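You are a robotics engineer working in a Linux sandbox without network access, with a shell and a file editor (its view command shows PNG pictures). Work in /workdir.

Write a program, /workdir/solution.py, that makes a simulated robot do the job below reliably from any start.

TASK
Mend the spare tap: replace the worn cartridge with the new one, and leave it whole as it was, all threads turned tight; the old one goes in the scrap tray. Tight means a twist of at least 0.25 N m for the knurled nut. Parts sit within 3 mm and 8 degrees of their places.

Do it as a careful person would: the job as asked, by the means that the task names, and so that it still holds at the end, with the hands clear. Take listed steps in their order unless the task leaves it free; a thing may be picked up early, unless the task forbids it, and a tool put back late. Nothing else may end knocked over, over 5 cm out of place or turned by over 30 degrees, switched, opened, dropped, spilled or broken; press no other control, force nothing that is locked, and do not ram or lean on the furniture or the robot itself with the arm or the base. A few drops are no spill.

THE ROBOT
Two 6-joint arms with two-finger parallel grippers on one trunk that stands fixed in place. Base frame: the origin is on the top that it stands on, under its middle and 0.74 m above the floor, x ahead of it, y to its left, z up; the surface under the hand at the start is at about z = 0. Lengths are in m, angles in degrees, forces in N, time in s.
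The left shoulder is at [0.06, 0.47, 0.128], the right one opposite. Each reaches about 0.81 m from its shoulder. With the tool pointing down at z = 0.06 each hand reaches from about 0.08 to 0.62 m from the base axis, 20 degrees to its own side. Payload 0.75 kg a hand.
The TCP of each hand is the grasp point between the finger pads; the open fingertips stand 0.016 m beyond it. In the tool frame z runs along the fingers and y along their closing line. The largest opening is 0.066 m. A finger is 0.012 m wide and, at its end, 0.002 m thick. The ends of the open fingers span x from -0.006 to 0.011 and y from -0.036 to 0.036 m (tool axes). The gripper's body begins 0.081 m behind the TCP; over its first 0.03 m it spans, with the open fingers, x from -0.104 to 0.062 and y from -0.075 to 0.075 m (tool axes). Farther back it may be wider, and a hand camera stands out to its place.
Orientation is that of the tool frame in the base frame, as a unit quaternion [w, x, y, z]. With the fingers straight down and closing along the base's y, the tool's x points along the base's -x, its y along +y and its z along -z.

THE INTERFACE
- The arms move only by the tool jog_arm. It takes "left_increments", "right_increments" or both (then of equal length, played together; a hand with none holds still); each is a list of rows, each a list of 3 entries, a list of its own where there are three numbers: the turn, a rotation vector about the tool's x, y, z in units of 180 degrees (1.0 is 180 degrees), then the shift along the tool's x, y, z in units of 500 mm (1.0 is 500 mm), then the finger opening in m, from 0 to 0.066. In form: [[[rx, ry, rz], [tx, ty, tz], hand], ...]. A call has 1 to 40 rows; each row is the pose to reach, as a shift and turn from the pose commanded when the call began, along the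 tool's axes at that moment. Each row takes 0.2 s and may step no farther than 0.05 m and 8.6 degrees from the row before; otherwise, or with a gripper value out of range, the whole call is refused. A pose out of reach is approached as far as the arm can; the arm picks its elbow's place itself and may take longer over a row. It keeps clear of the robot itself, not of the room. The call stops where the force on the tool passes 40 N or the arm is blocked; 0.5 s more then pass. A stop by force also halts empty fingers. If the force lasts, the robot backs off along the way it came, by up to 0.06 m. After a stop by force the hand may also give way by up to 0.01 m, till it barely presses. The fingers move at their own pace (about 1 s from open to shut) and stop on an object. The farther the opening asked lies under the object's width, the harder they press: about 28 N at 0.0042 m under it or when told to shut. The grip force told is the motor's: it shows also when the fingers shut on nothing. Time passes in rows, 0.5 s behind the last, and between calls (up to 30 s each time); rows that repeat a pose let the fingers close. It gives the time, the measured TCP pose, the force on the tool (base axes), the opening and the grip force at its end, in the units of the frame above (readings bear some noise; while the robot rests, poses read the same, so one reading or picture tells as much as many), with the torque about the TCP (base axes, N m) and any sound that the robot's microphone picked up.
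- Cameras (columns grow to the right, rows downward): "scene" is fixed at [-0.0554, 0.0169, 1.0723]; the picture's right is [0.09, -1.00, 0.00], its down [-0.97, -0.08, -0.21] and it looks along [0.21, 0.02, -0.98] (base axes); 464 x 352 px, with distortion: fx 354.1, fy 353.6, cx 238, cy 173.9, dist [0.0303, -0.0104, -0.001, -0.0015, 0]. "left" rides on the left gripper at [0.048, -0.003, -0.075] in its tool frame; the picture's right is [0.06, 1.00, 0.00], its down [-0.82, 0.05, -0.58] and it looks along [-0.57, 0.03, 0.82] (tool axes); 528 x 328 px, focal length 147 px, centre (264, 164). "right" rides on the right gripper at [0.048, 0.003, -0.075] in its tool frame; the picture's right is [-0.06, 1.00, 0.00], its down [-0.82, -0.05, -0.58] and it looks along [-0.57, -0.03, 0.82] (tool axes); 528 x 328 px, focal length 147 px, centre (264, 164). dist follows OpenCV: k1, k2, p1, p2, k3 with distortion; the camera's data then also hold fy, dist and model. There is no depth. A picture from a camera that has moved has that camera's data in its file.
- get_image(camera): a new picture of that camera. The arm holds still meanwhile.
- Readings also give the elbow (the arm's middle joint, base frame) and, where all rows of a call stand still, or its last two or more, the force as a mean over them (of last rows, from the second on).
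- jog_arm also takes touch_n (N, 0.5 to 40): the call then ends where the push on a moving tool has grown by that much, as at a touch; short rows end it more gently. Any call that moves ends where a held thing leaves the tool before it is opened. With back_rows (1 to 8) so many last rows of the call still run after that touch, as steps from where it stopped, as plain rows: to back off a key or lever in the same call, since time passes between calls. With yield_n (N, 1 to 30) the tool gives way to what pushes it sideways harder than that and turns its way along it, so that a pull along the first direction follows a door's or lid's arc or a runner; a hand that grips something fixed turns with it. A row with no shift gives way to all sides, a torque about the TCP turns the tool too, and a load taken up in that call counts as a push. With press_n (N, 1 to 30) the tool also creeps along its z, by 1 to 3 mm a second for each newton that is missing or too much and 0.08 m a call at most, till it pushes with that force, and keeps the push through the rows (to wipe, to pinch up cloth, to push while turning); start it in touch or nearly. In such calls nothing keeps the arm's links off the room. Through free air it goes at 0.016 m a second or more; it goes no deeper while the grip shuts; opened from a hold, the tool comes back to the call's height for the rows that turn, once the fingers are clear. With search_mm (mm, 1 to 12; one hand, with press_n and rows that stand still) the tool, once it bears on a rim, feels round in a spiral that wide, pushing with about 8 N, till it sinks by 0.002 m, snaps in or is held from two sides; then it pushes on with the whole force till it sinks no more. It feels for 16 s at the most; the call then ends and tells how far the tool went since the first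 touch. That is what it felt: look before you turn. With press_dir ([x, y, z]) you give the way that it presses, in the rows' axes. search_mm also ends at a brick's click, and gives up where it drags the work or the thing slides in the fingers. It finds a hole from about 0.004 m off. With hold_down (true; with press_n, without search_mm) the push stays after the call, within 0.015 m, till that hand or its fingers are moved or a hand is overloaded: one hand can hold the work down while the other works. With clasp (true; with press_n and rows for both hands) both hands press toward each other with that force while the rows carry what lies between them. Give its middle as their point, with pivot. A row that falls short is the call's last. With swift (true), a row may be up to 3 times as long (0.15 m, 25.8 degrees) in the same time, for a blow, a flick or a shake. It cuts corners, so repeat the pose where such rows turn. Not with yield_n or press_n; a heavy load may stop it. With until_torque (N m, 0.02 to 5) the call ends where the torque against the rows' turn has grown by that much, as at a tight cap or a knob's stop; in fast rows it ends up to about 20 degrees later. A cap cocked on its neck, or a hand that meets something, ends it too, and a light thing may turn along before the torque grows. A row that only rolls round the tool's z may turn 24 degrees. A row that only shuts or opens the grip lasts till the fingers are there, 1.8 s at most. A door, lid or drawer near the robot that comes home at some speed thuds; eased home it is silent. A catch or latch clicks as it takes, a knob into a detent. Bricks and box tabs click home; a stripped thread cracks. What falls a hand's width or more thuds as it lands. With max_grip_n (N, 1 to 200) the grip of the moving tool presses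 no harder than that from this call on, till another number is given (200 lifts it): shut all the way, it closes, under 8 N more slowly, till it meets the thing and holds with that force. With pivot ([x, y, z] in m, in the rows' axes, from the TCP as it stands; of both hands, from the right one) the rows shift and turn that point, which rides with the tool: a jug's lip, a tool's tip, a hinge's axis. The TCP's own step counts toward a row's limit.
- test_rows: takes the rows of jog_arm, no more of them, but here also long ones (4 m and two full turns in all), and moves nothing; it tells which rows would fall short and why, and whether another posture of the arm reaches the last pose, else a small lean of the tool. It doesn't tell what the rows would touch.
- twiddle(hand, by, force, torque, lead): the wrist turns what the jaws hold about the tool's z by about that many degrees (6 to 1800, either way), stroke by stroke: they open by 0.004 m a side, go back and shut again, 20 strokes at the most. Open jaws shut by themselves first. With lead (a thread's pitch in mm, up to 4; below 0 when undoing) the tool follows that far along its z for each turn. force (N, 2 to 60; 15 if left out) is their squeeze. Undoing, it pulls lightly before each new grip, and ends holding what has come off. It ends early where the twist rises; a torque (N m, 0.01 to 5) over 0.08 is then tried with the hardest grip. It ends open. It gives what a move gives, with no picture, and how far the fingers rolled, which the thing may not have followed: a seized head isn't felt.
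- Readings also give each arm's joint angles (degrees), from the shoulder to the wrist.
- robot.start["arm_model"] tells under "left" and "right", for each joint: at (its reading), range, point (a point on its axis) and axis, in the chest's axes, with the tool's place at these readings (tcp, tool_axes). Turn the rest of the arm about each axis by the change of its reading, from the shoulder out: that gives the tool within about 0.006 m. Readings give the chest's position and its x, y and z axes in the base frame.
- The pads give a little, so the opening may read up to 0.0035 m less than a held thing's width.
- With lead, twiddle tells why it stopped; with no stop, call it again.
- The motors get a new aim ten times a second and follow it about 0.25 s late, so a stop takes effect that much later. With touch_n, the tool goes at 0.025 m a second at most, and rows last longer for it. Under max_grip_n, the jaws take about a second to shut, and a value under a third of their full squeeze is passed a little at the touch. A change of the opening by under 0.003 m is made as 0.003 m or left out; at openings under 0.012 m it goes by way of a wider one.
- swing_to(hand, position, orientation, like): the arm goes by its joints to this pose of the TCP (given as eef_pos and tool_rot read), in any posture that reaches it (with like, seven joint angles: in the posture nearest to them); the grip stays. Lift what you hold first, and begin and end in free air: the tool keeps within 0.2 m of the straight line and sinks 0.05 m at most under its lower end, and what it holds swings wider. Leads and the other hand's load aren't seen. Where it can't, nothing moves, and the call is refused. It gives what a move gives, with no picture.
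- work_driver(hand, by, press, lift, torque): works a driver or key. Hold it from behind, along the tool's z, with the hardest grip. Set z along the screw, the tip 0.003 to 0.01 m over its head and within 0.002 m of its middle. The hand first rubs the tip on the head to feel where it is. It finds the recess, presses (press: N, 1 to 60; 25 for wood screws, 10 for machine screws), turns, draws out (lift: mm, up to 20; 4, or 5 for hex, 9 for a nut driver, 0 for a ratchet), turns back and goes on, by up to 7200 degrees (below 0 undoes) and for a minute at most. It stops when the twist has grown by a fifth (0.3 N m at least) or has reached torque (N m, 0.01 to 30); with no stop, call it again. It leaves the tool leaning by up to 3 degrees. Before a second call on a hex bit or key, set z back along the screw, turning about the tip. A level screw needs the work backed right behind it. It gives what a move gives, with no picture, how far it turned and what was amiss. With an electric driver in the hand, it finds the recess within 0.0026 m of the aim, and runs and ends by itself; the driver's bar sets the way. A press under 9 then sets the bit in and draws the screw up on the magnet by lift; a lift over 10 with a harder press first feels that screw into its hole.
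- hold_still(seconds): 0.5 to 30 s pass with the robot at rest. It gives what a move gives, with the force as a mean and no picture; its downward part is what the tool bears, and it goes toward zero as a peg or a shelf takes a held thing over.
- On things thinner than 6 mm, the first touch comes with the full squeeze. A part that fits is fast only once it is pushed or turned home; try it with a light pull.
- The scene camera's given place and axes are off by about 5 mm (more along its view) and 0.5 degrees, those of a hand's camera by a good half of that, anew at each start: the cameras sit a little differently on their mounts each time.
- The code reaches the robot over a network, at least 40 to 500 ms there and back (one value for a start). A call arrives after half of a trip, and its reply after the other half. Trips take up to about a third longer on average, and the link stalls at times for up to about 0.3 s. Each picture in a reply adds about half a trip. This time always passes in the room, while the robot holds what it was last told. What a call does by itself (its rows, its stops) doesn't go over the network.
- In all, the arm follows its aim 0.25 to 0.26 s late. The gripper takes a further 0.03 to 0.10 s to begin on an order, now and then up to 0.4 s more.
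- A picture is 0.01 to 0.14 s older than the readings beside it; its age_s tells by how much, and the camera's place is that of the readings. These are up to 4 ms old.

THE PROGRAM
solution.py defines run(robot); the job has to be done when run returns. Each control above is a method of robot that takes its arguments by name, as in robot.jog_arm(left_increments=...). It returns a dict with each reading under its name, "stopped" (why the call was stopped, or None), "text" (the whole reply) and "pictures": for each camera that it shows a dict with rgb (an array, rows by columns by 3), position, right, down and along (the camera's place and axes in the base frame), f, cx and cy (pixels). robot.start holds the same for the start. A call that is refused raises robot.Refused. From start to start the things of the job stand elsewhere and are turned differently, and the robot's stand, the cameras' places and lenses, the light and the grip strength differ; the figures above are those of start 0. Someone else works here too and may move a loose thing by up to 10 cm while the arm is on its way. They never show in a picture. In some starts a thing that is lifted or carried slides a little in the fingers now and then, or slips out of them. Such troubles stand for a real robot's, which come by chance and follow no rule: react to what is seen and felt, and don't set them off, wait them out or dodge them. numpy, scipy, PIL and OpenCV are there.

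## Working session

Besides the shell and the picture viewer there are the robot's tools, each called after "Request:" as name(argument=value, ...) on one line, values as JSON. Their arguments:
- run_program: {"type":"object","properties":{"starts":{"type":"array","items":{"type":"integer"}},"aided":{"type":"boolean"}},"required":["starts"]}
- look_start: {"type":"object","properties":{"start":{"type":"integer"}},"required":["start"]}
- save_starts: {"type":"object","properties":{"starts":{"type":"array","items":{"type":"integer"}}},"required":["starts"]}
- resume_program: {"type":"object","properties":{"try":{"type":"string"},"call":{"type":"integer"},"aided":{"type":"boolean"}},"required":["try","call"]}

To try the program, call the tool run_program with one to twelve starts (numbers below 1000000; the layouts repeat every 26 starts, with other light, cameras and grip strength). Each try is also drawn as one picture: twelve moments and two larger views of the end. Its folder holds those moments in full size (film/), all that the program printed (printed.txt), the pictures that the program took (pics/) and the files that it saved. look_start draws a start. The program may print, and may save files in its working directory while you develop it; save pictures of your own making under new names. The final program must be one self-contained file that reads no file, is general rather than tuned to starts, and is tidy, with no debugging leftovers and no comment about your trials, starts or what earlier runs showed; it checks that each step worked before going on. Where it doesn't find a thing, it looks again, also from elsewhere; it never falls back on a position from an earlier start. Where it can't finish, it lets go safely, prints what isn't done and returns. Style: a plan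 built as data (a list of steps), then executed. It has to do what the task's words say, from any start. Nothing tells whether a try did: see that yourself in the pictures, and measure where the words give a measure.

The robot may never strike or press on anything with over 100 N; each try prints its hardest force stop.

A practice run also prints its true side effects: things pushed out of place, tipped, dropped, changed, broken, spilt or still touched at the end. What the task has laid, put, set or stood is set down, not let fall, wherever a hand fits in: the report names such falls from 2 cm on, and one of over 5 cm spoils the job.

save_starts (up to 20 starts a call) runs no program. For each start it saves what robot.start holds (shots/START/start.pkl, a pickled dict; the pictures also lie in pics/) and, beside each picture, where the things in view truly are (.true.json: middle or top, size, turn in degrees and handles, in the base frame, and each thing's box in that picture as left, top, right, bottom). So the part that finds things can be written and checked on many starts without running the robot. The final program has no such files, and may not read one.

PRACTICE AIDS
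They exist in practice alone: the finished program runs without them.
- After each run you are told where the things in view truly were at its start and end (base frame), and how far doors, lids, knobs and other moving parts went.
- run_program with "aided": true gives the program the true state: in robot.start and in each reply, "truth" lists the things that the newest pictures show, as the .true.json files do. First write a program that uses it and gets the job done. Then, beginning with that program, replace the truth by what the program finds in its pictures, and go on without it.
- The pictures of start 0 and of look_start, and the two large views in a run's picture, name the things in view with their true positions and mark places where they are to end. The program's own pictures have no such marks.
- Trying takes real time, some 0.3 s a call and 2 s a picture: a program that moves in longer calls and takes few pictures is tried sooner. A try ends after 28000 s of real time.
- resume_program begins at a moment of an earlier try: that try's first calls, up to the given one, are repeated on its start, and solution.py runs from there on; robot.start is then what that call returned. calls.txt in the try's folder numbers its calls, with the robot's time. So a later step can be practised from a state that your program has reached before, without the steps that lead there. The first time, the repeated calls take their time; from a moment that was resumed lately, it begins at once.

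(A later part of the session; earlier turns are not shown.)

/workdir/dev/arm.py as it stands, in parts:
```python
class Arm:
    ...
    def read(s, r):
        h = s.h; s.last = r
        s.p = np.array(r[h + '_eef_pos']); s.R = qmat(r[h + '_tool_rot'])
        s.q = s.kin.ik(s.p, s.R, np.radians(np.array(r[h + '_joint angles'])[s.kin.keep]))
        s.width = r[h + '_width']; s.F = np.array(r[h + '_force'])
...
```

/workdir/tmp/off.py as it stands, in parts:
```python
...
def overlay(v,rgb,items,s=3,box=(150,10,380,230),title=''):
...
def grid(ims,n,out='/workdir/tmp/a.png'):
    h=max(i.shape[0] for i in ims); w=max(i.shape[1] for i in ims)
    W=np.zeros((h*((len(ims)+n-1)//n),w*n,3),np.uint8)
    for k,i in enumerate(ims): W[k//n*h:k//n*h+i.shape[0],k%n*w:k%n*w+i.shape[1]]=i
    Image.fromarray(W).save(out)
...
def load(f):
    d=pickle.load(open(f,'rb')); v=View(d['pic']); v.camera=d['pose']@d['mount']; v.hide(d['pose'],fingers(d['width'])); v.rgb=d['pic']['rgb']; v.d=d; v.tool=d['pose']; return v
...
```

```bash
cd /workdir; ./ev 035; awk '/== step 18/,0' runs/035_start91/log.txt | head -1; ./lg 035_start91 handle 700 760 | grep -v "^ #[0-9]* [0-9]*s" | cut -c1-260
```

```text
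035_start89 |0@0 |1@8 |2@11 |3@17 |4@57 |5@108 |6@149 |7@192 |8@240 |9@283 |10@291 |11@349 |12@409 tint-0.043 |13@460 |14@514 |15@566 |16@612 |17@674 |18@700 END 752
035_start90 |0@0 |1@8 |2@11 |3@17 |4@56 |5@104 |6@148 |7@190 |8@238 |9@280 |10@288 |11@343 |12@401 #422!the fingers met something on their way to the thrust washer tint0.002 |13@469 |14@521 |15@571 |16@619 |17@682 |18@706 STOP#826 END 837
035_start91 |0@0 |1@8 |2@11 |3@17 |4@58 |5@108 |6@149 |7@191 |8@236 |9@277 |10@288 |11@346 |12@404 tint-0.039 |13@456 |14@510 |15@560 |16@604 |17@670 |18@697 END 759
035_start92 |0@0 |1@8 |2@11 |3@17 |4@60 |5@107 |6@152 |7@198 |8@245 |9@288 |10@299 |11@357 STOP#391 |12@399 tint0.032 |13@451 |14@505 |15@555 |16@602 |17@667 |18@697 END 745
035_start94 |0@0 |1@10 |2@13 |3@19 |4@57 |5@108 |6@149 |7@191 |8@237 |9@279 |10@285 |11@343 #370!the fingers did not get the new cartridge |12@416 tint-0.050 |13@464 |14@515 |15@573 |16@617 |17@680 |18@707 END 757
035_start97 |0@0 |1@8 |2@11 |3@17 |4@56 |5@106 |6@153 |7@195 |8@239 |9@282 |10@290 |11@349 STOP#390 |12@401 MISS#442 MISS#462 MISS#482 MISS#501 tint0.028 |13@535 |14@589 |15@639 |16@687 MISS#727 MISS#747 MISS#767 MISS#787 |17@834 |18@857 END 909
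== step 18 at call 697: put on the mixer handle
 #700 look handle [274, -168, 12] y-91.0 t0
 likely mixer handle 1 spots 7.7s: 0.67 [311.5 -174.8 15.8] t91; 0.62 [309.4 -173.2 12.7] t177; 0.55 [309.9 -174.3 14.2] t1; 0.54 [309.8 -174.3 14.4] t1; 0.53 [317.9 -188.4 21.3] t89
 > pick mixer handle
 > choose mixer handle
 < choose (Grasp(stage=0, yaw=0, pitch=0), 0)
 #703 look handle [274, -168, 12] y-91.0 t0
 fit_loose 0.50 [308.9 -172.8 -1.4] yaw -172.0 lean [-1.2 0.9]
 fit_loose 0.49 [309.2 -172.7 -1.2] yaw 176.4 lean [-1.3 1.3]
 fit_loose 0.51 [308.8 -172.8 -1.4] yaw 163.9 lean [-1.2 0.6]
 fit_loose 0.41 [305.1 -159.5 22.4] yaw 9.5 lean [-90.5 -2.3]
 fit_loose 0.41 [308.4 -173.6 19.6] yaw 14.5 lean [175.9 21.0]
 > take right mixer handle
 #716 look handle [274, -167, 12] y-90.0 t0
 fit_held 0.45 [2.8 -0.3 17.2] yaw -152.8 lean [174.7 42.5]
 > aim right mixer handle
 #720 look handle [252, -50, 228] y85.0 t1
 fit_held 0.40 [2.6 0.2 17.4] yaw -58.2 lean [88.6 156.2]
 > seat right mixer handle
 < seat True
 > release right
 > check_top right
 > see_tap right
 #757 look handle [252, -47, 177] y94.0 t3
 fit_tap 0.68 [230.2 -52.7 -1.3] yaw 0.8 lean [-0.3 -0.4] top [231.3 -53.5 148.7] armlean [3.3 1.4]
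```

```bash
cd /workdir; export OMP_NUM_THREADS=1 OPENBLAS_NUM_THREADS=1; cat > tmp/w2.py <<'P'
exec(open('/workdir/tmp/off.py').read())
d='/workdir/runs/%s/'%sys.argv[1]; ims=[]
for n in sys.argv[2:]:
    v=load(d+'v%03d.pkl'%int(n)); ims.append(overlay(v,v.rgb,[],2,(90,0,440,300),n))
grid(ims,2)
P
python3 tmp/w2.py 035_start91 700 703 716 757
```

```text
(no output)
```

View /workdir/tmp/a.png

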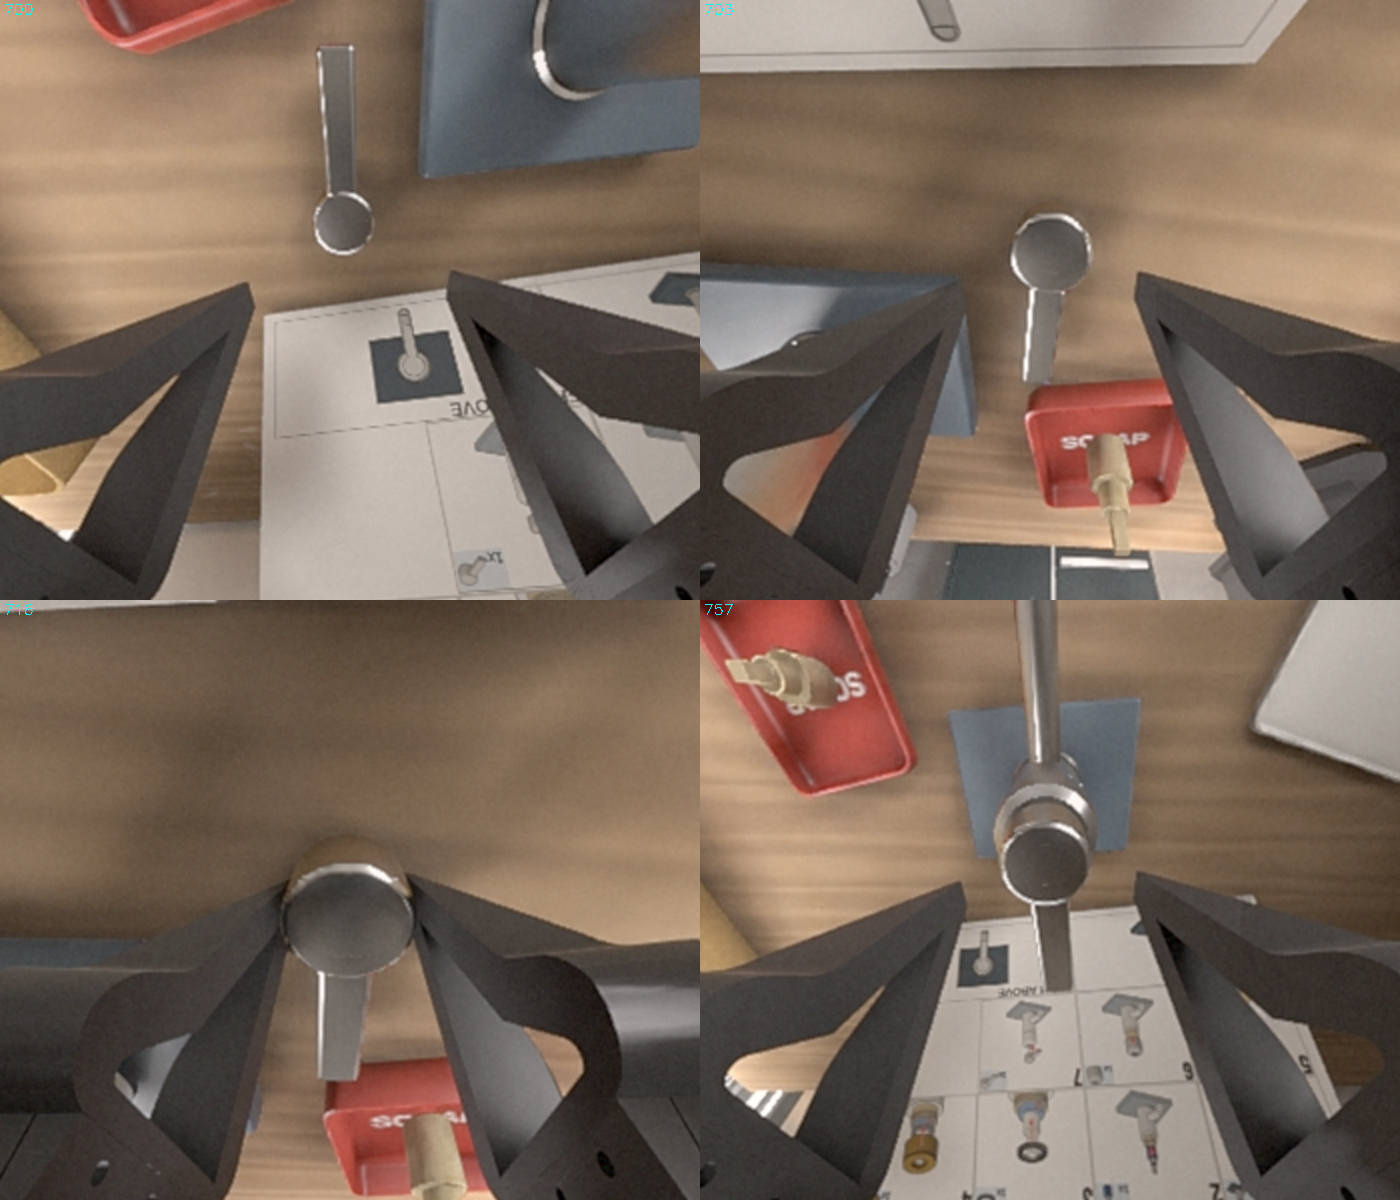

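```bash
cd /workdir; ./lg 035_start94 new 343 392 | grep -v fit_tap | cut -c1-200; ./lg 035_start90 washer 401 432 | grep -v fit_tap| cut -c1-200
```

```text
 #343 look new [144, 182, 41] y-73.0 t0
 likely worn cartridge 1 spots 0.9s: 0.67 [153.8 -216.1 44.1] t1; 0.49 [159.7 -218.6 16.9] t89; 0.48 [142.5 -210.3 12.4] t93; 0.47 [148.6 -213.1 16.8] t91; 0.39 [173.5 -227.1 16.7] t89
== step 11 at call 343: put in the new cartridge
 > obtain left new cartridge
 > see_tap left
 #344 395s r [295.1 -390.3 286.9] yaw 0.0 lean [-0.2 -0.6] F [-1.8, -1.0, -2.3] Tz 0.02 w 66.0 g 0.1
 #345 396s r [301.4 -389.6 283.9] yaw 0.2 lean [-0.1 0.1] F [-0.2, 0.2, 2.1] Tz 0.0 w 66.0 g 0.1
 #346 400s l [232.6 15.8 233.8] yaw -58.2 lean [-0.8 0.3] F [-1.4, 6.0, -2.7] Tz 0.01 w 65.5 g 0.0
 #347 400s l [237.1 11.9 232.1] yaw -58.1 lean [0.2 0.4] F [0.5, -1.1, 1.7] Tz 0.04 w 65.5 g 0.0
 #348 look new [144, 182, 41] y-73.0 t0
 > fetch left new cartridge
 > search left new cartridge
 > find_loose left new cartridge
 #349 403s l [153.3 184.0 235.9] yaw -0.5 lean [-0.5 -0.0] F [1.3, -3.2, 1.4] Tz -0.02 w 65.5 g 0.0
 #350 404s l [149.2 184.7 128.4] yaw 0.5 lean [0.7 -0.0] F [0.4, 0.0, 1.6] Tz 0.0 w 65.5 g 0.0
 #351 look new [144, 182, 41] y-73.0 t0
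 likely new cartridge 1 spots 0.6s: 0.83 [149.9 185.2 39.2] t1; 0.37 [172.9 159.8 11.6] t91; 0.27 [139.2 188.3 22.2] t90; 0.26 [162.9 168.5 21.5] t88
 > pick new cartridge
 rib_of 0.22 [149.4 185.3 2.2] yaw 14.9 lean [0.0 0.0]
 > choose new cartridge
 < choose (Grasp(stage=0, yaw=-90, pitch=0), 0)
 #352 409s l [147.8 185.1 233.2] yaw -74.8 lean [-0.6 -0.3] F [0.1, 3.0, -0.7] Tz 0.03 w 28.6 g 0.1
 #353 410s l [148.7 180.1 126.9] yaw -75.7 lean [0.9 0.2] F [-0.1, -0.5, 1.0] Tz 0.03 w 28.6 g 0.0
 #354 look new [144, 182, 41] y-73.0 t0
 fit_loose 0.84 [148.6 183.0 -2.6] yaw 4.0 lean [-0.4 -0.8]
 fit_loose 0.42 [131.4 153.8 6.0] yaw 6.2 lean [9.4 -90.2]
 fit_loose 0.24 [173.0 175.2 16.4] yaw 169.1 lean [17.3 88.4]
 fit_loose 0.28 [138.7 202.4 20.5] yaw -63.3 lean [-79.0 -39.7]
 > take left new cartridge
 #355 411s l [150.4 180.3 114.4] yaw -75.4 lean [0.2 0.0] F [-0.5, -0.4, 2.6] Tz 0.0 w 28.6 g 0.0
 #356 412s l [149.9 181.3 102.7] yaw -75.4 lean [0.2 0.0] F [0.5, 0.2, 1.5] Tz 0.0 w 28.6 g 0.1
 #357 413s l [150.7 180.4 92.3] yaw -74.8 lean [-0.2 0.2] F [0.8, -0.3, 2.4] Tz 0.0 w 28.6 g 0.1
 #358 413s l [149.9 180.9 85.3] yaw -74.9 lean [0.1 0.2] F [0.0, 0.0, 1.9] Tz -0.03 w 28.6 g 0.1
 #359 414s l [148.7 180.0 82.1] yaw -74.9 lean [0.3 -0.1] F [-1.1, -0.4, 1.7] Tz -0.03 w 28.6 g 0.1
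 #360 415s l [148.6 180.2 79.8] yaw -74.9 lean [0.1 -0.1] F [-0.2, -1.2, 1.6] Tz 0.01 w 28.6 g 0.0
 #361 416s l [148.9 180.0 76.3] yaw -75.3 lean [0.3 -0.1] F [0.5, 0.2, 2.2] Tz 0.01 w 28.6 g 0.1
 #362 417s l [149.6 180.9 73.0] yaw -75.5 lean [-0.3 0.1] F [-0.9, -0.3, 1.9] Tz -0.01 w 28.6 g 0.0
 #363 417s l [149.7 181.1 71.8] yaw -75.0 lean [-0.2 0.3] F [0.0, -1.0, 1.4] Tz -0.01 w 28.6 g 0.0
 #364 418s l [149.5 181.1 70.3] yaw -75.0 lean [-0.2 0.2] F [-0.6, 1.0, 2.9] Tz 0.0 w 17.3 g 33.1
 #365 419s l [149.5 181.2 70.1] yaw -75.0 lean [-0.4 0.2] F [0.0, -0.2, 0.6] Tz 0.03 w 37.4 g 0.0
 #366 420s l [148.8 184.8 70.6] yaw -75.2 lean [-1.3 -0.1] F [-0.1, 0.0, -2.0] Tz -0.01 w 37.4 g 0.1
 #367 421s l [149.1 182.8 75.3] yaw -75.1 lean [-1.7 -0.1] F [0.0, 0.2, -2.7] Tz 0.01 w 37.4 g 0.1
 #368 422s l [149.3 182.9 82.3] yaw -75.1 lean [-1.8 -0.1] F [0.8, -0.6, -3.5] Tz -0.02 w 37.4 g 0.0
 #369 422s l [149.8 181.4 90.4] yaw -75.1 lean [-1.8 -0.1] F [1.2, 0.0, -2.9] Tz -0.01 w 37.4 g 0.0
 #370 424s l [149.6 180.0 119.2] yaw -74.9 lean [-0.5 -0.0] F [-0.1, -0.5, -1.8] Tz 0.01 w 37.4 g 0.0
!! put in the new cartridge: the fingers did not get the new cartridge
 > obtain left new cartridge
 > fetch left new cartridge
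 > search left new cartridge
 > find_loose left new cartridge
 #371 427s l [149.8 184.6 245.0] yaw -0.3 lean [0.8 0.1] F [0.6, -3.9, 1.9] Tz -0.01 w 66.0 g 0.0
 #372 429s l [149.1 183.5 127.2] yaw 0.0 lean [1.3 0.2] F [-0.4, -0.5, 0.9] Tz 0.01 w 66.0 g 0.1
 #373 look new [143, 182, 41] y-73.0 t0
 likely new cartridge 1 spots 0.6s: 0.81 [151.1 185.1 35.1] t2; 0.38 [146.3 180.7 21.6] t88; 0.35 [160.7 164.8 11.6] t91; 0.22 [180.1 180.1 17.2] t90
 > pick new cartridge
 rib_of 0.23 [150.2 185.5 -1.9] yaw 15.0 lean [0.0 0.0]
 > choose new cartridge
 < choose (Grasp(stage=0, yaw=-90, pitch=0), 0)
 #374 433s l [151.7 185.0 235.0] yaw -74.2 lean [-0.8 -0.2] F [0.4, 1.4, -0.5] Tz 0.02 w 29.1 g 0.1
 #375 435s l [152.1 180.9 121.4] yaw -75.0 lean [0.6 0.1] F [1.0, 0.4, 1.3] Tz 0.05 w 29.1 g 0.0
 #376 look new [143, 182, 41] y-73.0 t0
 fit_loose 0.82 [147.5 184.3 3.7] yaw 8.9 lean [0.4 -0.8]
 fit_loose 0.31 [113.3 170.9 14.3] yaw 11.9 lean [17.9 -86.4]
 fit_loose 0.22 [148.0 191.2 8.9] yaw -78.5 lean [-88.8 -18.0]
 fit_loose 0.22 [134.9 183.1 12.0] yaw -15.6 lean [-24.3 -87.2]
 > take left new cartridge
 #377 436s l [150.5 181.4 108.9] yaw -75.3 lean [0.4 0.1] F [-0.1, -1.1, 1.3] Tz 0.02 w 29.1 g 0.1
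 #378 436s l [149.3 181.4 99.1] yaw -75.2 lean [-0.0 -0.1] F [0.2, 0.0, 1.2] Tz -0.03 w 29.1 g 0.0
 #379 437s l [147.8 181.8 92.3] yaw -75.2 lean [-0.0 -0.1] F [-0.3, -0.2, 1.9] Tz 0.03 w 29.1 g 0.1
 #380 438s l [147.7 181.5 89.4] yaw -74.7 lean [0.1 -0.1] F [0.6, 0.1, 1.1] Tz 0.0 w 29.1 g 0.1
 #381 439s l [147.8 182.4 85.9] yaw -74.6 lean [-0.3 0.3] F [-0.1, -0.2, 1.6] Tz 0.0 w 29.1 g 0.0
 #382 440s l [147.8 181.6 83.0] yaw -74.8 lean [-0.2 0.3] F [0.0, -0.2, 2.4] Tz 0.01 w 29.1 g 0.0
 #383 440s l [147.6 181.2 79.9] yaw -74.9 lean [-0.1 0.4] F [0.2, -1.2, 2.6] Tz 0.03 w 29.1 g 0.1
 #384 441s l [147.3 181.8 78.7] yaw -74.9 lean [-0.1 0.4] F [0.1, -0.8, 1.4] Tz -0.01 w 29.1 g 0.2
 #385 442s l [147.7 182.2 77.3] yaw -75.2 lean [-0.4 0.5] F [0.8, -1.5, 3.1] Tz 0.02 w 7.8 g 33.1
 #386 look new [143, 182, 41] y-72.0 t1
 fit_held 0.90 [1.5 -0.3 71.6] yaw 137.1 lean [71.8 -163.8]
 #387 444s l [147.6 185.7 118.9] yaw -75.2 lean [-2.0 0.2] F [0.1, -0.8, -3.5] Tz 0.0 w 7.8 g 33.2
 > aim left new cartridge
 #388 448s l [241.4 14.4 259.8] yaw -62.9 lean [-0.4 -0.2] F [-2.9, 7.5, -4.3] Tz 0.02 w 7.8 g 33.1
 #389 448s l [244.6 10.2 233.6] yaw -62.3 lean [-1.7 -0.3] F [3.0, -7.1, 2.3] Tz -0.03 w 7.8 g 32.8
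 #390 look new [239, 10, 197] y-60.0 t1
 fit_held 0.89 [2.7 -0.1 71.2] yaw -65.8 lean [175.8 36.9]
 > seat left new cartridge
 #391 450s l [246.1 12.8 219.6] yaw -62.3 lean [-1.1 -0.2] F [3.3, -8.4, 1.8] Tz 0.01 w 7.8 g 32.8
 #392 450s l [245.5 14.5 216.9] yaw -62.7 lean [-1.5 -0.2] F [4.4, -8.1, 1.6] Tz 0.03 w 7.8 g 32.6
 #401 look washer [408, -412, 2] y-83.0 t0
== step 12 at call 401: put on the thrust washer
 > obtain right thrust washer
 > see_tap right
 #402 541s l [297.0 394.0 290.5] yaw -0.0 lean [1.8 0.2] F [-2.1, 0.6, -3.7] Tz -0.01 w 28.8 g 0.0
 #403 542s l [301.6 390.7 284.7] yaw 0.0 lean [-0.0 0.1] F [0.5, 0.9, 2.9] Tz 0.02 w 28.8 g 0.1
 #404 545s r [168.3 -122.4 238.1] yaw -3.9 lean [0.4 0.8] F [-1.7, -3.4, -0.8] Tz 0.05 w 65.4 g 0.1
 #405 546s r [168.4 -115.9 231.9] yaw -4.1 lean [-0.4 0.4] F [-0.1, -0.4, 1.1] Tz 0.0 w 65.4 g 0.1
 #406 look washer [408, -412, 2] y-83.0 t0
 > fetch right thrust washer
 > search right thrust washer
 > find_loose right thrust washer
 #407 551s r [405.0 -406.3 234.4] yaw -0.3 lean [-0.5 -0.5] F [-2.8, -1.4, -1.7] Tz 0.01 w 65.4 g 0.1
 #408 552s r [410.7 -408.1 126.7] yaw -0.2 lean [-0.3 0.1] F [-0.5, -0.1, 0.7] Tz -0.06 w 65.4 g 0.0
 #409 look washer [408, -412, 2] y-83.0 t0
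 likely thrust washer 1 spots 0.0s: 0.90 [418.0 -403.2 -1.7] t0
 > pick thrust washer
 > choose thrust washer
 < choose (Grasp(stage=0, yaw=-75, pitch=0), 0)
 #410 557s r [416.8 -407.5 236.6] yaw -74.6 lean [0.5 -0.5] F [-3.7, -0.4, -1.2] Tz 0.0 w 51.6 g 0.0
 #411 559s r [423.1 -404.8 49.2] yaw -75.2 lean [0.1 0.5] F [0.9, -0.1, 1.8] Tz 0.04 w 51.6 g 0.1
 #412 look washer [408, -412, 2] y-83.0 t0
 fit_loose 0.77 [410.6 -407.4 -3.5] yaw 0.1 lean [-0.9 0.3]
 > take right thrust washer
 #413 560s r [413.5 -405.5 35.3] yaw -74.9 lean [-0.0 -0.0] F [2.3, 1.7, 1.1] Tz -0.01 w 51.3 g 0.1
 #414 561s r [413.3 -406.4 35.0] yaw -74.9 lean [0.2 -0.1] F [0.6, 0.0, 1.1] Tz -0.02 w 51.6 g 0.0
 #415 562s r [412.0 -407.1 33.7] yaw -75.0 lean [0.3 -0.2] F [1.8, 0.9, 3.8] Tz 0.01 w 51.3 g 0.0
 #416 563s r [412.7 -407.8 31.6] yaw -75.0 lean [0.4 -0.2] F [2.3, 1.1, 6.8] Tz -0.03 w 51.0 g 0.0
 #417 564s r [408.5 -409.0 31.5] yaw -75.1 lean [0.7 -1.4] F [-0.7, 0.5, -0.7] Tz -0.04 w 51.3 g 0.1
 #418 566s r [409.4 -408.8 35.8] yaw -75.1 lean [0.7 -1.9] F [-0.6, -0.6, -1.5] Tz -0.04 w 51.6 g 0.1
 #419 566s r [411.2 -408.6 40.4] yaw -75.1 lean [0.8 -2.4] F [-0.2, -0.2, -2.6] Tz -0.01 w 51.6 g 0.1
 #420 568s r [412.1 -408.3 45.9] yaw -75.2 lean [0.9 -2.6] F [0.7, 0.4, -2.4] Tz 0.0 w 51.6 g 0.1
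 #421 568s r [412.4 -408.4 52.9] yaw -75.1 lean [0.9 -2.6] F [0.9, 0.4, -2.7] Tz -0.01 w 51.6 g 0.1
 #422 570s r [412.3 -407.5 81.7] yaw -75.3 lean [0.5 -0.1] F [0.6, -0.8, -3.6] Tz -0.03 w 51.6 g 0.0
!! put on the thrust washer: the fingers met something on their way to the thrust washer
 > obtain right thrust washer
 > fetch right thrust washer
 > search right thrust washer
 > find_loose right thrust washer
 #423 574s r [377.5 -401.9 244.7] yaw 0.3 lean [-0.0 20.7] F [2.9, 1.4, 0.6] Tz -0.01 w 65.4 g 0.1
 #424 576s r [377.3 -402.7 121.4] yaw -0.1 lean [-0.4 21.1] F [-0.3, 0.0, 0.9] Tz 0.0 w 65.4 g 0.0
 #425 look washer [408, -412, 2] y-83.0 t0
 likely thrust washer 1 spots 0.0s: 0.87 [416.8 -408.2 -0.4] t2
 > pick thrust washer
 > choose thrust washer
 < choose (Grasp(stage=0, yaw=0, pitch=0), 1)
 #426 579s r [417.3 -408.8 235.4] yaw 0.1 lean [0.4 -0.1] F [-4.2, 0.0, -1.4] Tz -0.04 w 51.6 g 0.2
 #427 588s r [420.7 -407.1 51.5] yaw -0.1 lean [-0.1 0.0] F [0.8, -0.7, 1.8] Tz 0.03 w 51.6 g 0.2 {'touch_n': 12}
 #428 look washer [408, -412, 2] y-83.0 t0
 fit_loose 0.82 [412.6 -406.9 -4.3] yaw 0.3 lean [0.0 1.8]
 > take right thrust washer
 #429 589s r [416.8 -407.6 41.5] yaw -0.2 lean [-0.2 0.1] F [0.6, -0.3, 1.5] Tz 0.01 w 51.6 g 0.1
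 #430 590s r [414.1 -407.6 33.4] yaw -0.3 lean [-0.2 0.1] F [-0.8, -0.2, 2.7] Tz 0.03 w 51.6 g 0.1
 #431 591s r [413.2 -406.9 29.0] yaw -0.1 lean [-0.1 -0.4] F [0.1, -0.2, 1.5] Tz -0.02 w 51.6 g 0.1
 #432 592s r [413.6 -406.4 26.6] yaw 0.0 lean [-0.1 -0.3] F [0.2, 0.1, 1.8] Tz 0.0 w 51.6 g 0.0
```

```bash
cd /workdir; export OMP_NUM_THREADS=1 OPENBLAS_NUM_THREADS=1; python3 tmp/w2.py 035_start90 409 412; grep -m1 "#412 look" runs/035_start90/log.txt; grep "< parking" runs/035_start90/log.txt; grep -h "< choose" runs/035_*/log.txt | sort | uniq -c
```

```text
  #412 look tap [142, -125, 67] y-92.0 t0; new [170, -126, 144] y-92.0 t0; washer [408, -412, 2] y-83.0 t0; ring [278, -49, 4] y-85.0 t0; handle [293, -373, 12] y-77.0 t0; nut [360, -411, 13] y-37.0 t0; cover [260, -225, 24] y-85.0 t0; tray [174, -319, 13] y-100.0 t0
   < parking 0.0s (array([ 330.0, -366.0,    0.0]), 0, 0, 0)
   < parking 0.0s (array([ 258.0, -222.1,    0.1]), 0, 0, 0)
   < parking 0.0s (array([276.0, -48.0,   0.1]), 0, 0, 0)
   < parking 0.1s (array([ 360.0, -408.1,    0.1]), 0, 0, 0)
   < parking 0.2s (array([ 408.0, -408.0,    0.1]), 0, 0, 0)
   < parking 0.3s (array([ 342.0, -402.1,    0.2]), 1, 1, 0)
   < parking 0.3s (array([ 342.0, -402.0,    0.1]), 0, 0, 0)
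      3    < choose (Grasp(stage=0, yaw=-15, pitch=0), 0)
      1    < choose (Grasp(stage=0, yaw=-45, pitch=0), 0)
      1    < choose (Grasp(stage=0, yaw=-75, pitch=0), 0)
      2    < choose (Grasp(stage=0, yaw=-90, pitch=0), 0)
      3    < choose (Grasp(stage=0, yaw=-90, pitch=15), 0)
      1    < choose (Grasp(stage=0, yaw=-90, pitch=30), 0)
      1    < choose (Grasp(stage=0, yaw=-90, pitch=35), 0)
     21    < choose (Grasp(stage=0, yaw=0, pitch=0), 0)
      3    < choose (Grasp(stage=0, yaw=0, pitch=0), 1)
      1    < choose (Grasp(stage=0, yaw=30, pitch=0), 0)
      1    < choose (Grasp(stage=0, yaw=60, pitch=0), 0)
      2    < choose (Grasp(stage=1, yaw=0, pitch=20), 0)
```

View /workdir/tmp/a.png

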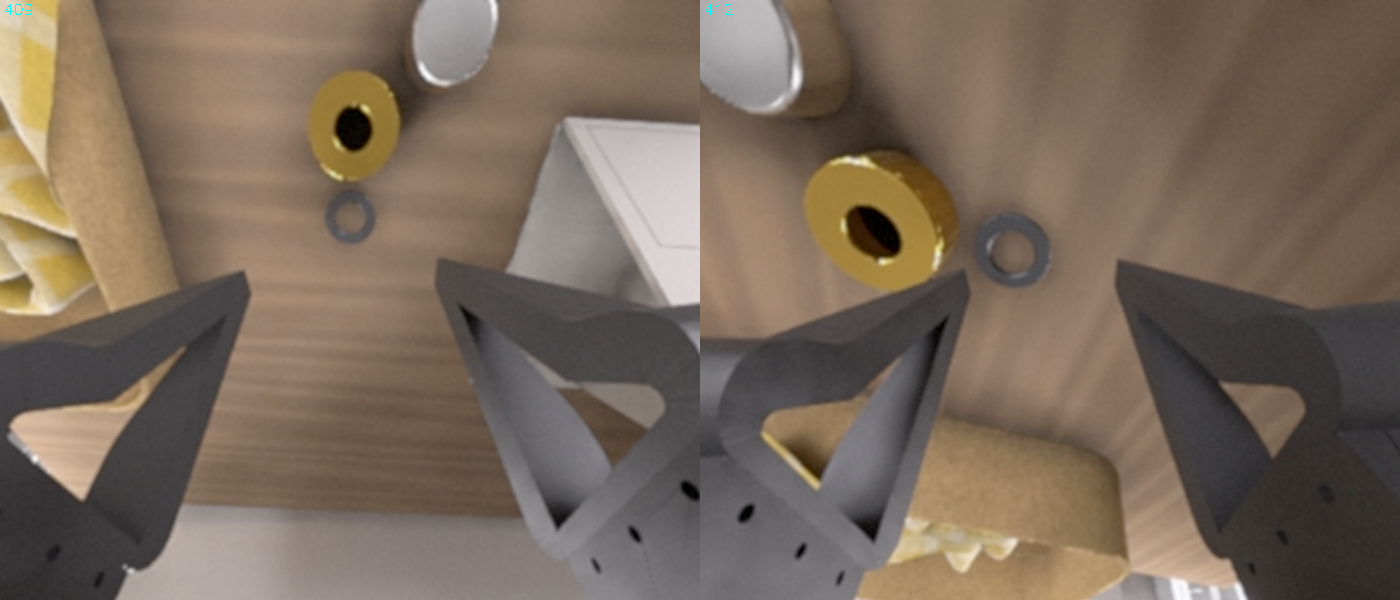

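```bash
cd /workdir; ./lg 035_start90 handle 706 837 | grep -v "fit_tap\|^ #[0-9]* [0-9]*s.*[0-9]$" | cut -c1-230; ./lg 035_start97 washer,new 423 442 | grep -v fit_tap| cut -c1-200;  ./lg 035_start97 washer,new 442 530 | grep -A3 -B3 "fit_held\|< seat" | grep -v fit_tap| cut -c1-200
```

```text
== step 18 at call 706: put on the mixer handle
 > obtain right mixer handle
 > fetch right mixer handle
 > search right mixer handle
 > find_loose right mixer handle
 #709 look handle [293, -373, 12] y-77.0 t0
 likely mixer handle 1 spots 8.8s: 0.75 [327.2 -356.8 20.8] t3; 0.72 [329.8 -355.8 19.4] t89; 0.63 [328.9 -357.4 13.7] t176; 0.51 [335.0 -341.5 21.4] t90; 0.47 [331.6 -358.0 8.7] t1
 > pick mixer handle
 > choose mixer handle
 < choose (Grasp(stage=1, yaw=0, pitch=20), 0)
 #712 look handle [293, -373, 12] y-77.0 t0
 fit_loose 0.84 [321.6 -362.6 4.8] yaw 7.0 lean [0.4 -1.3]
 fit_loose 0.43 [321.3 -370.4 22.1] yaw -0.5 lean [88.2 14.0]
 fit_loose 0.57 [324.3 -362.5 2.0] yaw -105.8 lean [-0.1 1.4]
 fit_loose 0.55 [321.7 -362.3 4.7] yaw -98.8 lean [-0.8 -1.2]
 fit_loose 0.55 [324.1 -362.3 23.5] yaw 20.2 lean [-170.6 -44.6]
 > take right mixer handle
 #727 look handle [292, -372, 12] y-72.0 t0
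 fit_held 0.47 [6.5 -0.1 17.0] yaw -1.1 lean [5.5 160.0]
 > park right
 > parking right right
 < parking 0.3s (array([342.0, -402.1, 0.2]), 1, 1, 0)
 > set_down right
 #731 look handle [318, -406, 68] y-82.0 t1
 fit_held 0.76 [5.9 0.1 17.3] yaw -5.5 lean [15.2 163.8]
 > release right
 > fetch right mixer handle
 > search right mixer handle
 > find_loose right mixer handle
 #752 look handle [313, -404, 12] y-81.0 t0
 likely mixer handle 1 spots 9.2s: 0.73 [352.8 -392.1 10.6] t3; 0.68 [352.5 -389.8 16.4] t89; 0.55 [350.6 -390.2 13.9] t177; 0.50 [353.8 -392.1 8.9] t1; 0.47 [314.6 -398.3 16.1] t88
 > pick mixer handle
 > choose mixer handle
 < choose (Grasp(stage=1, yaw=0, pitch=20), 0)
 #755 look handle [313, -404, 12] y-81.0 t0
 fit_loose 0.80 [343.8 -396.7 3.1] yaw 2.4 lean [0.2 -0.4]
 fit_loose 0.57 [345.1 -396.7 2.0] yaw -122.1 lean [-0.2 1.4]
 fit_loose 0.44 [343.6 -404.1 19.2] yaw -2.7 lean [88.9 7.3]
 fit_loose 0.50 [342.2 -397.7 27.2] yaw -11.4 lean [176.2 -12.4]
 fit_loose 0.40 [311.6 -391.5 9.5] yaw 170.9 lean [-87.4 1.8]
 > take right mixer handle
 #768 look handle [310, -401, 12] y-75.0 t0
 fit_held 0.33 [7.6 -0.3 16.8] yaw -0.7 lean [1.3 160.4]
 > park right
 > parking right right
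 < parking 0.3s (array([342.0, -402.0, 0.1]), 0, 0, 0)
 > set_down right
 #772 look handle [317, -407, 69] y-79.0 t2
 fit_held 0.45 [7.4 -0.5 16.8] yaw -2.8 lean [7.8 160.4]
 > release right
 > fetch right mixer handle
 > search right mixer handle
 > find_loose right mixer handle
 #794 look handle [313, -407, 12] y-79.0 t0
 likely mixer handle 1 spots 9.5s: 0.73 [352.9 -392.7 10.2] t3; 0.70 [352.0 -390.8 16.6] t89; 0.59 [350.9 -392.5 10.7] t177; 0.50 [353.5 -393.0 9.0] t0; 0.50 [353.4 -393.0 8.9] t1
 > pick mixer handle
 > choose mixer handle
 < choose (Grasp(stage=0, yaw=0, pitch=0), 1)
 #796 1096s r [358.1 -392.2 71.2] yaw 5.5 lean [-0.1 0.4] F [-0.6, -0.8, 1.4] Tz -0.02 w 57.6 g 0.1 {'touch_n': 12}
 #797 look handle [313, -407, 12] y-79.0 t0
 fit_loose 0.77 [345.5 -393.6 1.9] yaw 5.1 lean [-0.6 -1.5]
 fit_loose 0.63 [348.5 -405.1 16.0] yaw -3.3 lean [92.2 8.1]
 fit_loose 0.45 [346.0 -393.7 1.6] yaw 117.5 lean [-0.6 -0.3]
 fit_loose 0.45 [346.5 -393.9 0.5] yaw -121.2 lean [-0.9 0.3]
 fit_loose 0.60 [346.6 -393.6 20.5] yaw 41.5 lean [-160.1 -70.5]
 > take right mixer handle
 #813 look handle [312, -405, 12] y-75.0 t0
 fit_held 0.53 [6.9 0.2 17.0] yaw -16.9 lean [-28.6 -177.1]
 > aim right mixer handle
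 #817 look handle [142, -126, 221] y-87.0 t6
 fit_held 0.59 [6.9 0.1 19.2] yaw -9.5 lean [-19.4 -178.1]
 > seat right mixer handle
 #826 1138s r [170.8 -124.9 185.7] yaw -11.1 lean [-0.2 -0.8] F [0.5, -2.1, 3.8] Tz -0.06 w 36.6 g 28.3 {'press_n': 8.0, 'search_mm': 4} ['the right tool went since the first touch: [-0.0023, 0.0003, -0.0154]', 'stopped in row 3 (
 < seat True
 > release right
 > check_top right
 > see_tap right
 #835 look handle [141, -125, 177] y-92.0 t3
 #423 466s r [318.1 -332.0 15.8] yaw -14.6 lean [-0.1 -0.3] F [0.3, -0.9, 6.0] Tz 0.06 w 51.9 g 0.0
 #424 466s r [317.9 -332.3 15.9] yaw -14.8 lean [0.0 -0.4] F [2.8, 1.7, 1.2] Tz -0.04 w 52.4 g 0.5
 #425 467s r [317.2 -332.5 16.2] yaw -15.2 lean [0.1 -0.5] F [1.8, 1.1, -0.8] Tz -0.05 w 32.5 g 32.7
 #426 look new [183, -131, 144] y-100.0 t0; washer [316, -334, 2] y-91.0 t0
 fit_held 0.77 [0.1 -0.1 17.4] yaw -58.2 lean [-87.6 -156.7]
 #427 469s r [312.8 -334.9 60.3] yaw -15.2 lean [0.7 -1.5] F [0.2, 0.1, -1.6] Tz -0.02 w 32.5 g 32.9
 > aim right thrust washer
 #428 473s r [180.7 -127.7 241.5] yaw -7.8 lean [0.6 0.6] F [-1.4, -3.8, -2.4] Tz -0.01 w 32.5 g 33.2
 #429 474s r [182.2 -123.5 233.0] yaw -8.3 lean [-0.5 0.2] F [-0.7, 0.4, 1.4] Tz -0.02 w 32.5 g 33.7
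 #430 look new [183, -131, 144] y-100.0 t0; washer [184, -129, 222] y-84.0 t1
 fit_held 0.69 [0.3 -0.2 17.4] yaw -53.5 lean [-81.0 -160.2]
 > seat right thrust washer
 #431 475s r [181.7 -124.2 220.0] yaw -8.3 lean [-0.2 -0.5] F [-1.1, -1.2, 2.4] Tz -0.03 w 32.5 g 32.9
 #432 476s r [181.5 -125.2 208.0] yaw -8.3 lean [0.3 -0.6] F [0.8, 0.6, 1.3] Tz 0.0 w 32.5 g 33.4
 #433 476s r [181.8 -125.4 197.8] yaw -8.3 lean [0.2 -0.5] F [1.1, 0.4, 1.0] Tz -0.03 w 32.5 g 33.4
 #434 477s r [181.7 -125.6 189.8] yaw -8.3 lean [0.2 -0.5] F [-0.3, 0.5, 2.1] Tz 0.01 w 32.5 g 32.9
 #435 478s r [181.9 -125.0 187.3] yaw -8.3 lean [0.2 -0.5] F [0.1, -0.5, 1.5] Tz -0.01 w 32.5 g 33.1
 #436 479s r [181.9 -125.4 184.2] yaw -8.3 lean [0.2 -0.5] F [0.8, 0.1, 2.0] Tz -0.01 w 32.5 g 33.2
 #437 480s r [182.7 -125.6 180.7] yaw -8.3 lean [0.2 -0.5] F [0.3, 0.4, 0.6] Tz 0.01 w 32.5 g 33.3
 #438 480s r [182.8 -125.0 178.0] yaw -8.3 lean [0.2 -0.5] F [-0.6, 0.2, 1.4] Tz 0.0 w 32.5 g 33.4
 #439 481s r [182.9 -125.0 176.5] yaw -8.3 lean [0.2 -0.5] F [0.4, 0.9, 1.5] Tz 0.0 w 32.5 g 33.3
 #440 482s r [182.0 -125.5 174.0] yaw -8.3 lean [0.3 -0.6] F [0.6, 0.7, 2.4] Tz -0.01 w 32.5 g 32.9
 #441 483s r [181.8 -125.6 171.5] yaw -8.4 lean [0.3 -0.7] F [-0.2, 1.2, 3.5] Tz 0.0 w 32.5 g 33.2
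 #442 483s r [183.3 -125.6 169.8] yaw -8.6 lean [0.2 -0.7] F [1.0, -1.4, 7.8] Tz -0.03 w 32.5 g 32.9
 < seat False
 #442 483s r [183.3 -125.6 169.8] yaw -8.6 lean [0.2 -0.7] F [1.0, -1.4, 7.8] Tz -0.03 w 32.5 g 32.9
 < seat False
 #443 484s r [182.0 -128.0 169.4] yaw -8.5 lean [0.8 -0.9] F [-0.4, -2.9, -1.1] Tz 0.03 w 32.5 g 32.9
 #444 485s r [182.1 -126.1 177.1] yaw -8.6 lean [0.8 -0.9] F [-1.4, -3.7, -0.9] Tz 0.02 w 32.5 g 33.1
 #445 486s r [182.3 -125.4 184.2] yaw -8.6 lean [0.8 -0.9] F [-1.1, -3.2, -1.3] Tz -0.01 w 32.5 g 32.3
--
 #447 488s r [182.6 -125.6 240.5] yaw -8.5 lean [-0.1 -0.6] F [-0.6, 0.6, -1.7] Tz 0.03 w 32.5 g 32.7
 #448 489s r [182.5 -124.7 233.4] yaw -8.3 lean [-0.0 -0.1] F [0.2, 3.4, 1.6] Tz 0.0 w 32.5 g 33.2
 #449 look new [184, -131, 144] y-101.0 t0; washer [184, -131, 223] y-84.0 t4
 fit_held 0.64 [0.3 -0.3 17.4] yaw -39.1 lean [-60.3 -169.0]
 > seat right thrust washer
 #450 490s r [182.4 -125.6 222.6] yaw -8.1 lean [0.1 -0.3] F [1.3, 2.6, 2.1] Tz 0.02 w 32.5 g 33.1
 #451 490s r [181.3 -124.4 212.0] yaw -8.3 lean [-0.1 -0.1] F [0.3, 2.7, 1.4] Tz -0.03 w 32.5 g 33.5
--
 #460 497s r [180.5 -125.3 174.8] yaw -8.4 lean [-0.4 -0.7] F [1.3, 0.3, 1.7] Tz 0.03 w 32.5 g 32.9
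 #461 498s r [180.4 -125.3 171.2] yaw -8.4 lean [-0.5 -0.6] F [0.0, 0.4, 1.5] Tz -0.02 w 32.5 g 32.5
 #462 499s r [180.8 -125.1 170.6] yaw -8.4 lean [-0.7 -0.6] F [-1.3, -1.1, 8.3] Tz 0.02 w 32.5 g 33.4
 < seat False
 #463 500s r [180.1 -126.5 171.1] yaw -8.4 lean [-0.2 -0.7] F [-0.8, -2.7, -1.4] Tz 0.0 w 32.5 g 32.9
 #464 500s r [180.5 -125.5 177.5] yaw -8.4 lean [-0.2 -0.7] F [-0.8, -2.1, -1.1] Tz -0.02 w 32.5 g 32.7
 #465 501s r [180.5 -125.6 182.6] yaw -8.4 lean [0.0 -0.7] F [0.3, -1.6, -1.9] Tz -0.02 w 32.5 g 32.7
--
 #467 504s r [182.6 -124.9 239.6] yaw -8.3 lean [-0.2 -0.7] F [-0.4, 0.7, -1.5] Tz 0.0 w 32.5 g 32.8
 #468 504s r [183.7 -125.1 232.8] yaw -8.3 lean [-0.3 -0.2] F [0.8, 4.4, 0.9] Tz -0.01 w 32.5 g 33.3
 #469 look new [184, -131, 144] y-100.0 t0; washer [185, -131, 222] y-84.0 t9
 fit_held 0.62 [0.5 -0.3 17.4] yaw -33.2 lean [-51.5 -171.9]
 > seat right thrust washer
 #470 505s r [183.3 -125.9 221.5] yaw -8.3 lean [-0.0 -0.3] F [1.2, 3.0, 2.0] Tz -0.03 w 32.5 g 33.1
 #471 506s r [183.3 -125.6 212.5] yaw -8.3 lean [-0.3 -0.2] F [0.8, 2.1, 1.6] Tz 0.01 w 32.5 g 33.3
--
 #480 513s r [184.2 -124.8 174.7] yaw -8.4 lean [-0.3 -0.7] F [0.0, -0.1, 2.5] Tz 0.0 w 32.5 g 33.1
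 #481 514s r [183.9 -125.5 171.1] yaw -8.4 lean [-0.2 -0.7] F [1.0, 0.5, 2.0] Tz -0.03 w 32.5 g 33.1
 #482 514s r [183.9 -125.7 169.4] yaw -8.4 lean [-0.2 -0.7] F [1.2, -0.4, 6.2] Tz -0.02 w 32.5 g 33.2
 < seat False
 #483 515s r [183.1 -127.7 169.9] yaw -8.4 lean [0.4 -0.9] F [-0.4, -3.0, -1.5] Tz 0.0 w 32.5 g 32.9
 #484 516s r [183.6 -126.4 176.7] yaw -8.4 lean [0.4 -0.9] F [-1.7, -2.2, -1.7] Tz 0.0 w 32.5 g 33.0
 #485 517s r [183.7 -125.8 183.8] yaw -8.4 lean [0.4 -0.9] F [-0.8, -2.0, -1.6] Tz 0.03 w 32.5 g 32.8
--
 #487 519s r [183.4 -125.3 239.5] yaw -8.3 lean [0.1 -0.8] F [0.5, 0.5, -1.3] Tz 0.02 w 32.5 g 33.5
 #488 520s r [183.1 -124.8 232.9] yaw -8.3 lean [-0.2 -0.6] F [0.7, 4.0, 1.5] Tz 0.01 w 32.5 g 32.9
 #489 look new [184, -131, 144] y-100.0 t0; washer [184, -130, 222] y-84.0 t9
 fit_held 0.77 [0.1 -0.2 17.0] yaw -3.3 lean [-5.3 -174.5]
 > seat right thrust washer
 #490 521s r [183.4 -124.6 226.8] yaw -8.4 lean [-1.4 -2.9] F [0.4, 1.7, 2.4] Tz -0.01 w 32.5 g 32.6
 #491 521s r [182.4 -124.6 216.7] yaw -8.3 lean [-1.1 -4.8] F [0.6, 0.5, 1.3] Tz 0.0 w 32.5 g 32.7
--
 #499 528s r [183.8 -124.5 173.5] yaw -8.4 lean [-1.0 -5.6] F [0.1, 1.5, 1.4] Tz 0.0 w 32.5 g 33.0
 #500 528s r [183.8 -123.9 171.3] yaw -8.4 lean [-1.1 -5.5] F [0.3, 0.1, 1.9] Tz 0.0 w 32.5 g 32.9
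 #501 529s r [183.9 -123.8 171.1] yaw -8.4 lean [-1.1 -5.5] F [0.0, 0.4, 11.4] Tz 0.01 w 32.5 g 32.2
 < seat False
 #502 530s r [183.3 -125.3 171.0] yaw -8.4 lean [-0.8 -5.6] F [-0.3, -0.2, 1.8] Tz -0.01 w 32.5 g 32.9
 #503 531s r [183.1 -125.5 177.4] yaw -8.3 lean [-0.3 -5.9] F [-1.3, -2.3, -1.9] Tz 0.0 w 32.5 g 33.0
 #504 531s r [183.3 -124.2 184.3] yaw -8.1 lean [-0.4 -5.9] F [-0.2, -3.3, -2.7] Tz -0.01 w 32.5 g 33.1
--
 #506 534s r [184.5 -124.7 236.4] yaw -8.5 lean [-0.5 -5.2] F [-0.9, 0.1, -1.2] Tz -0.02 w 32.5 g 32.7
 #507 534s r [184.6 -124.9 233.5] yaw -8.6 lean [-1.0 -5.0] F [1.7, 4.2, 1.6] Tz 0.0 w 32.5 g 33.0
 #508 look new [184, -131, 144] y-100.0 t0; washer [185, -130, 223] y-84.0 t4
 fit_held 0.78 [0.1 -0.3 16.9] yaw -3.4 lean [-5.4 -174.4]
 > seat right thrust washer
 #509 535s r [183.8 -127.0 221.6] yaw -8.1 lean [-0.5 -5.3] F [1.7, 4.6, 1.3] Tz 0.01 w 32.5 g 32.5
 #510 536s r [183.8 -127.4 210.1] yaw -8.1 lean [-0.6 -5.3] F [1.1, 4.5, 1.1] Tz 0.01 w 32.5 g 33.5
--
 #525 548s r [184.1 -127.5 159.6] yaw -8.0 lean [-1.9 -4.8] F [1.3, 0.4, 2.2] Tz -0.03 w 32.5 g 33.1
 #526 548s r [183.7 -127.5 156.8] yaw -7.8 lean [-1.7 -5.3] F [2.1, 0.8, 2.9] Tz 0.02 w 32.5 g 32.8
 #527 549s r [184.1 -127.6 154.4] yaw -8.0 lean [-1.9 -5.2] F [2.5, 0.0, 5.6] Tz 0.02 w 32.5 g 33.0
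 < seat True
 > release right
 #528 550s r [184.1 -127.6 154.3] yaw -8.0 lean [-1.9 -5.2] F [0.3, 1.3, 3.7] Tz 0.03 w 32.5 g 32.8
 #529 552s r [183.9 -128.0 154.4] yaw -8.0 lean [-1.7 -5.3] F [-0.5, -2.8, -0.2] Tz -0.02 w 53.4 g 0.1
```

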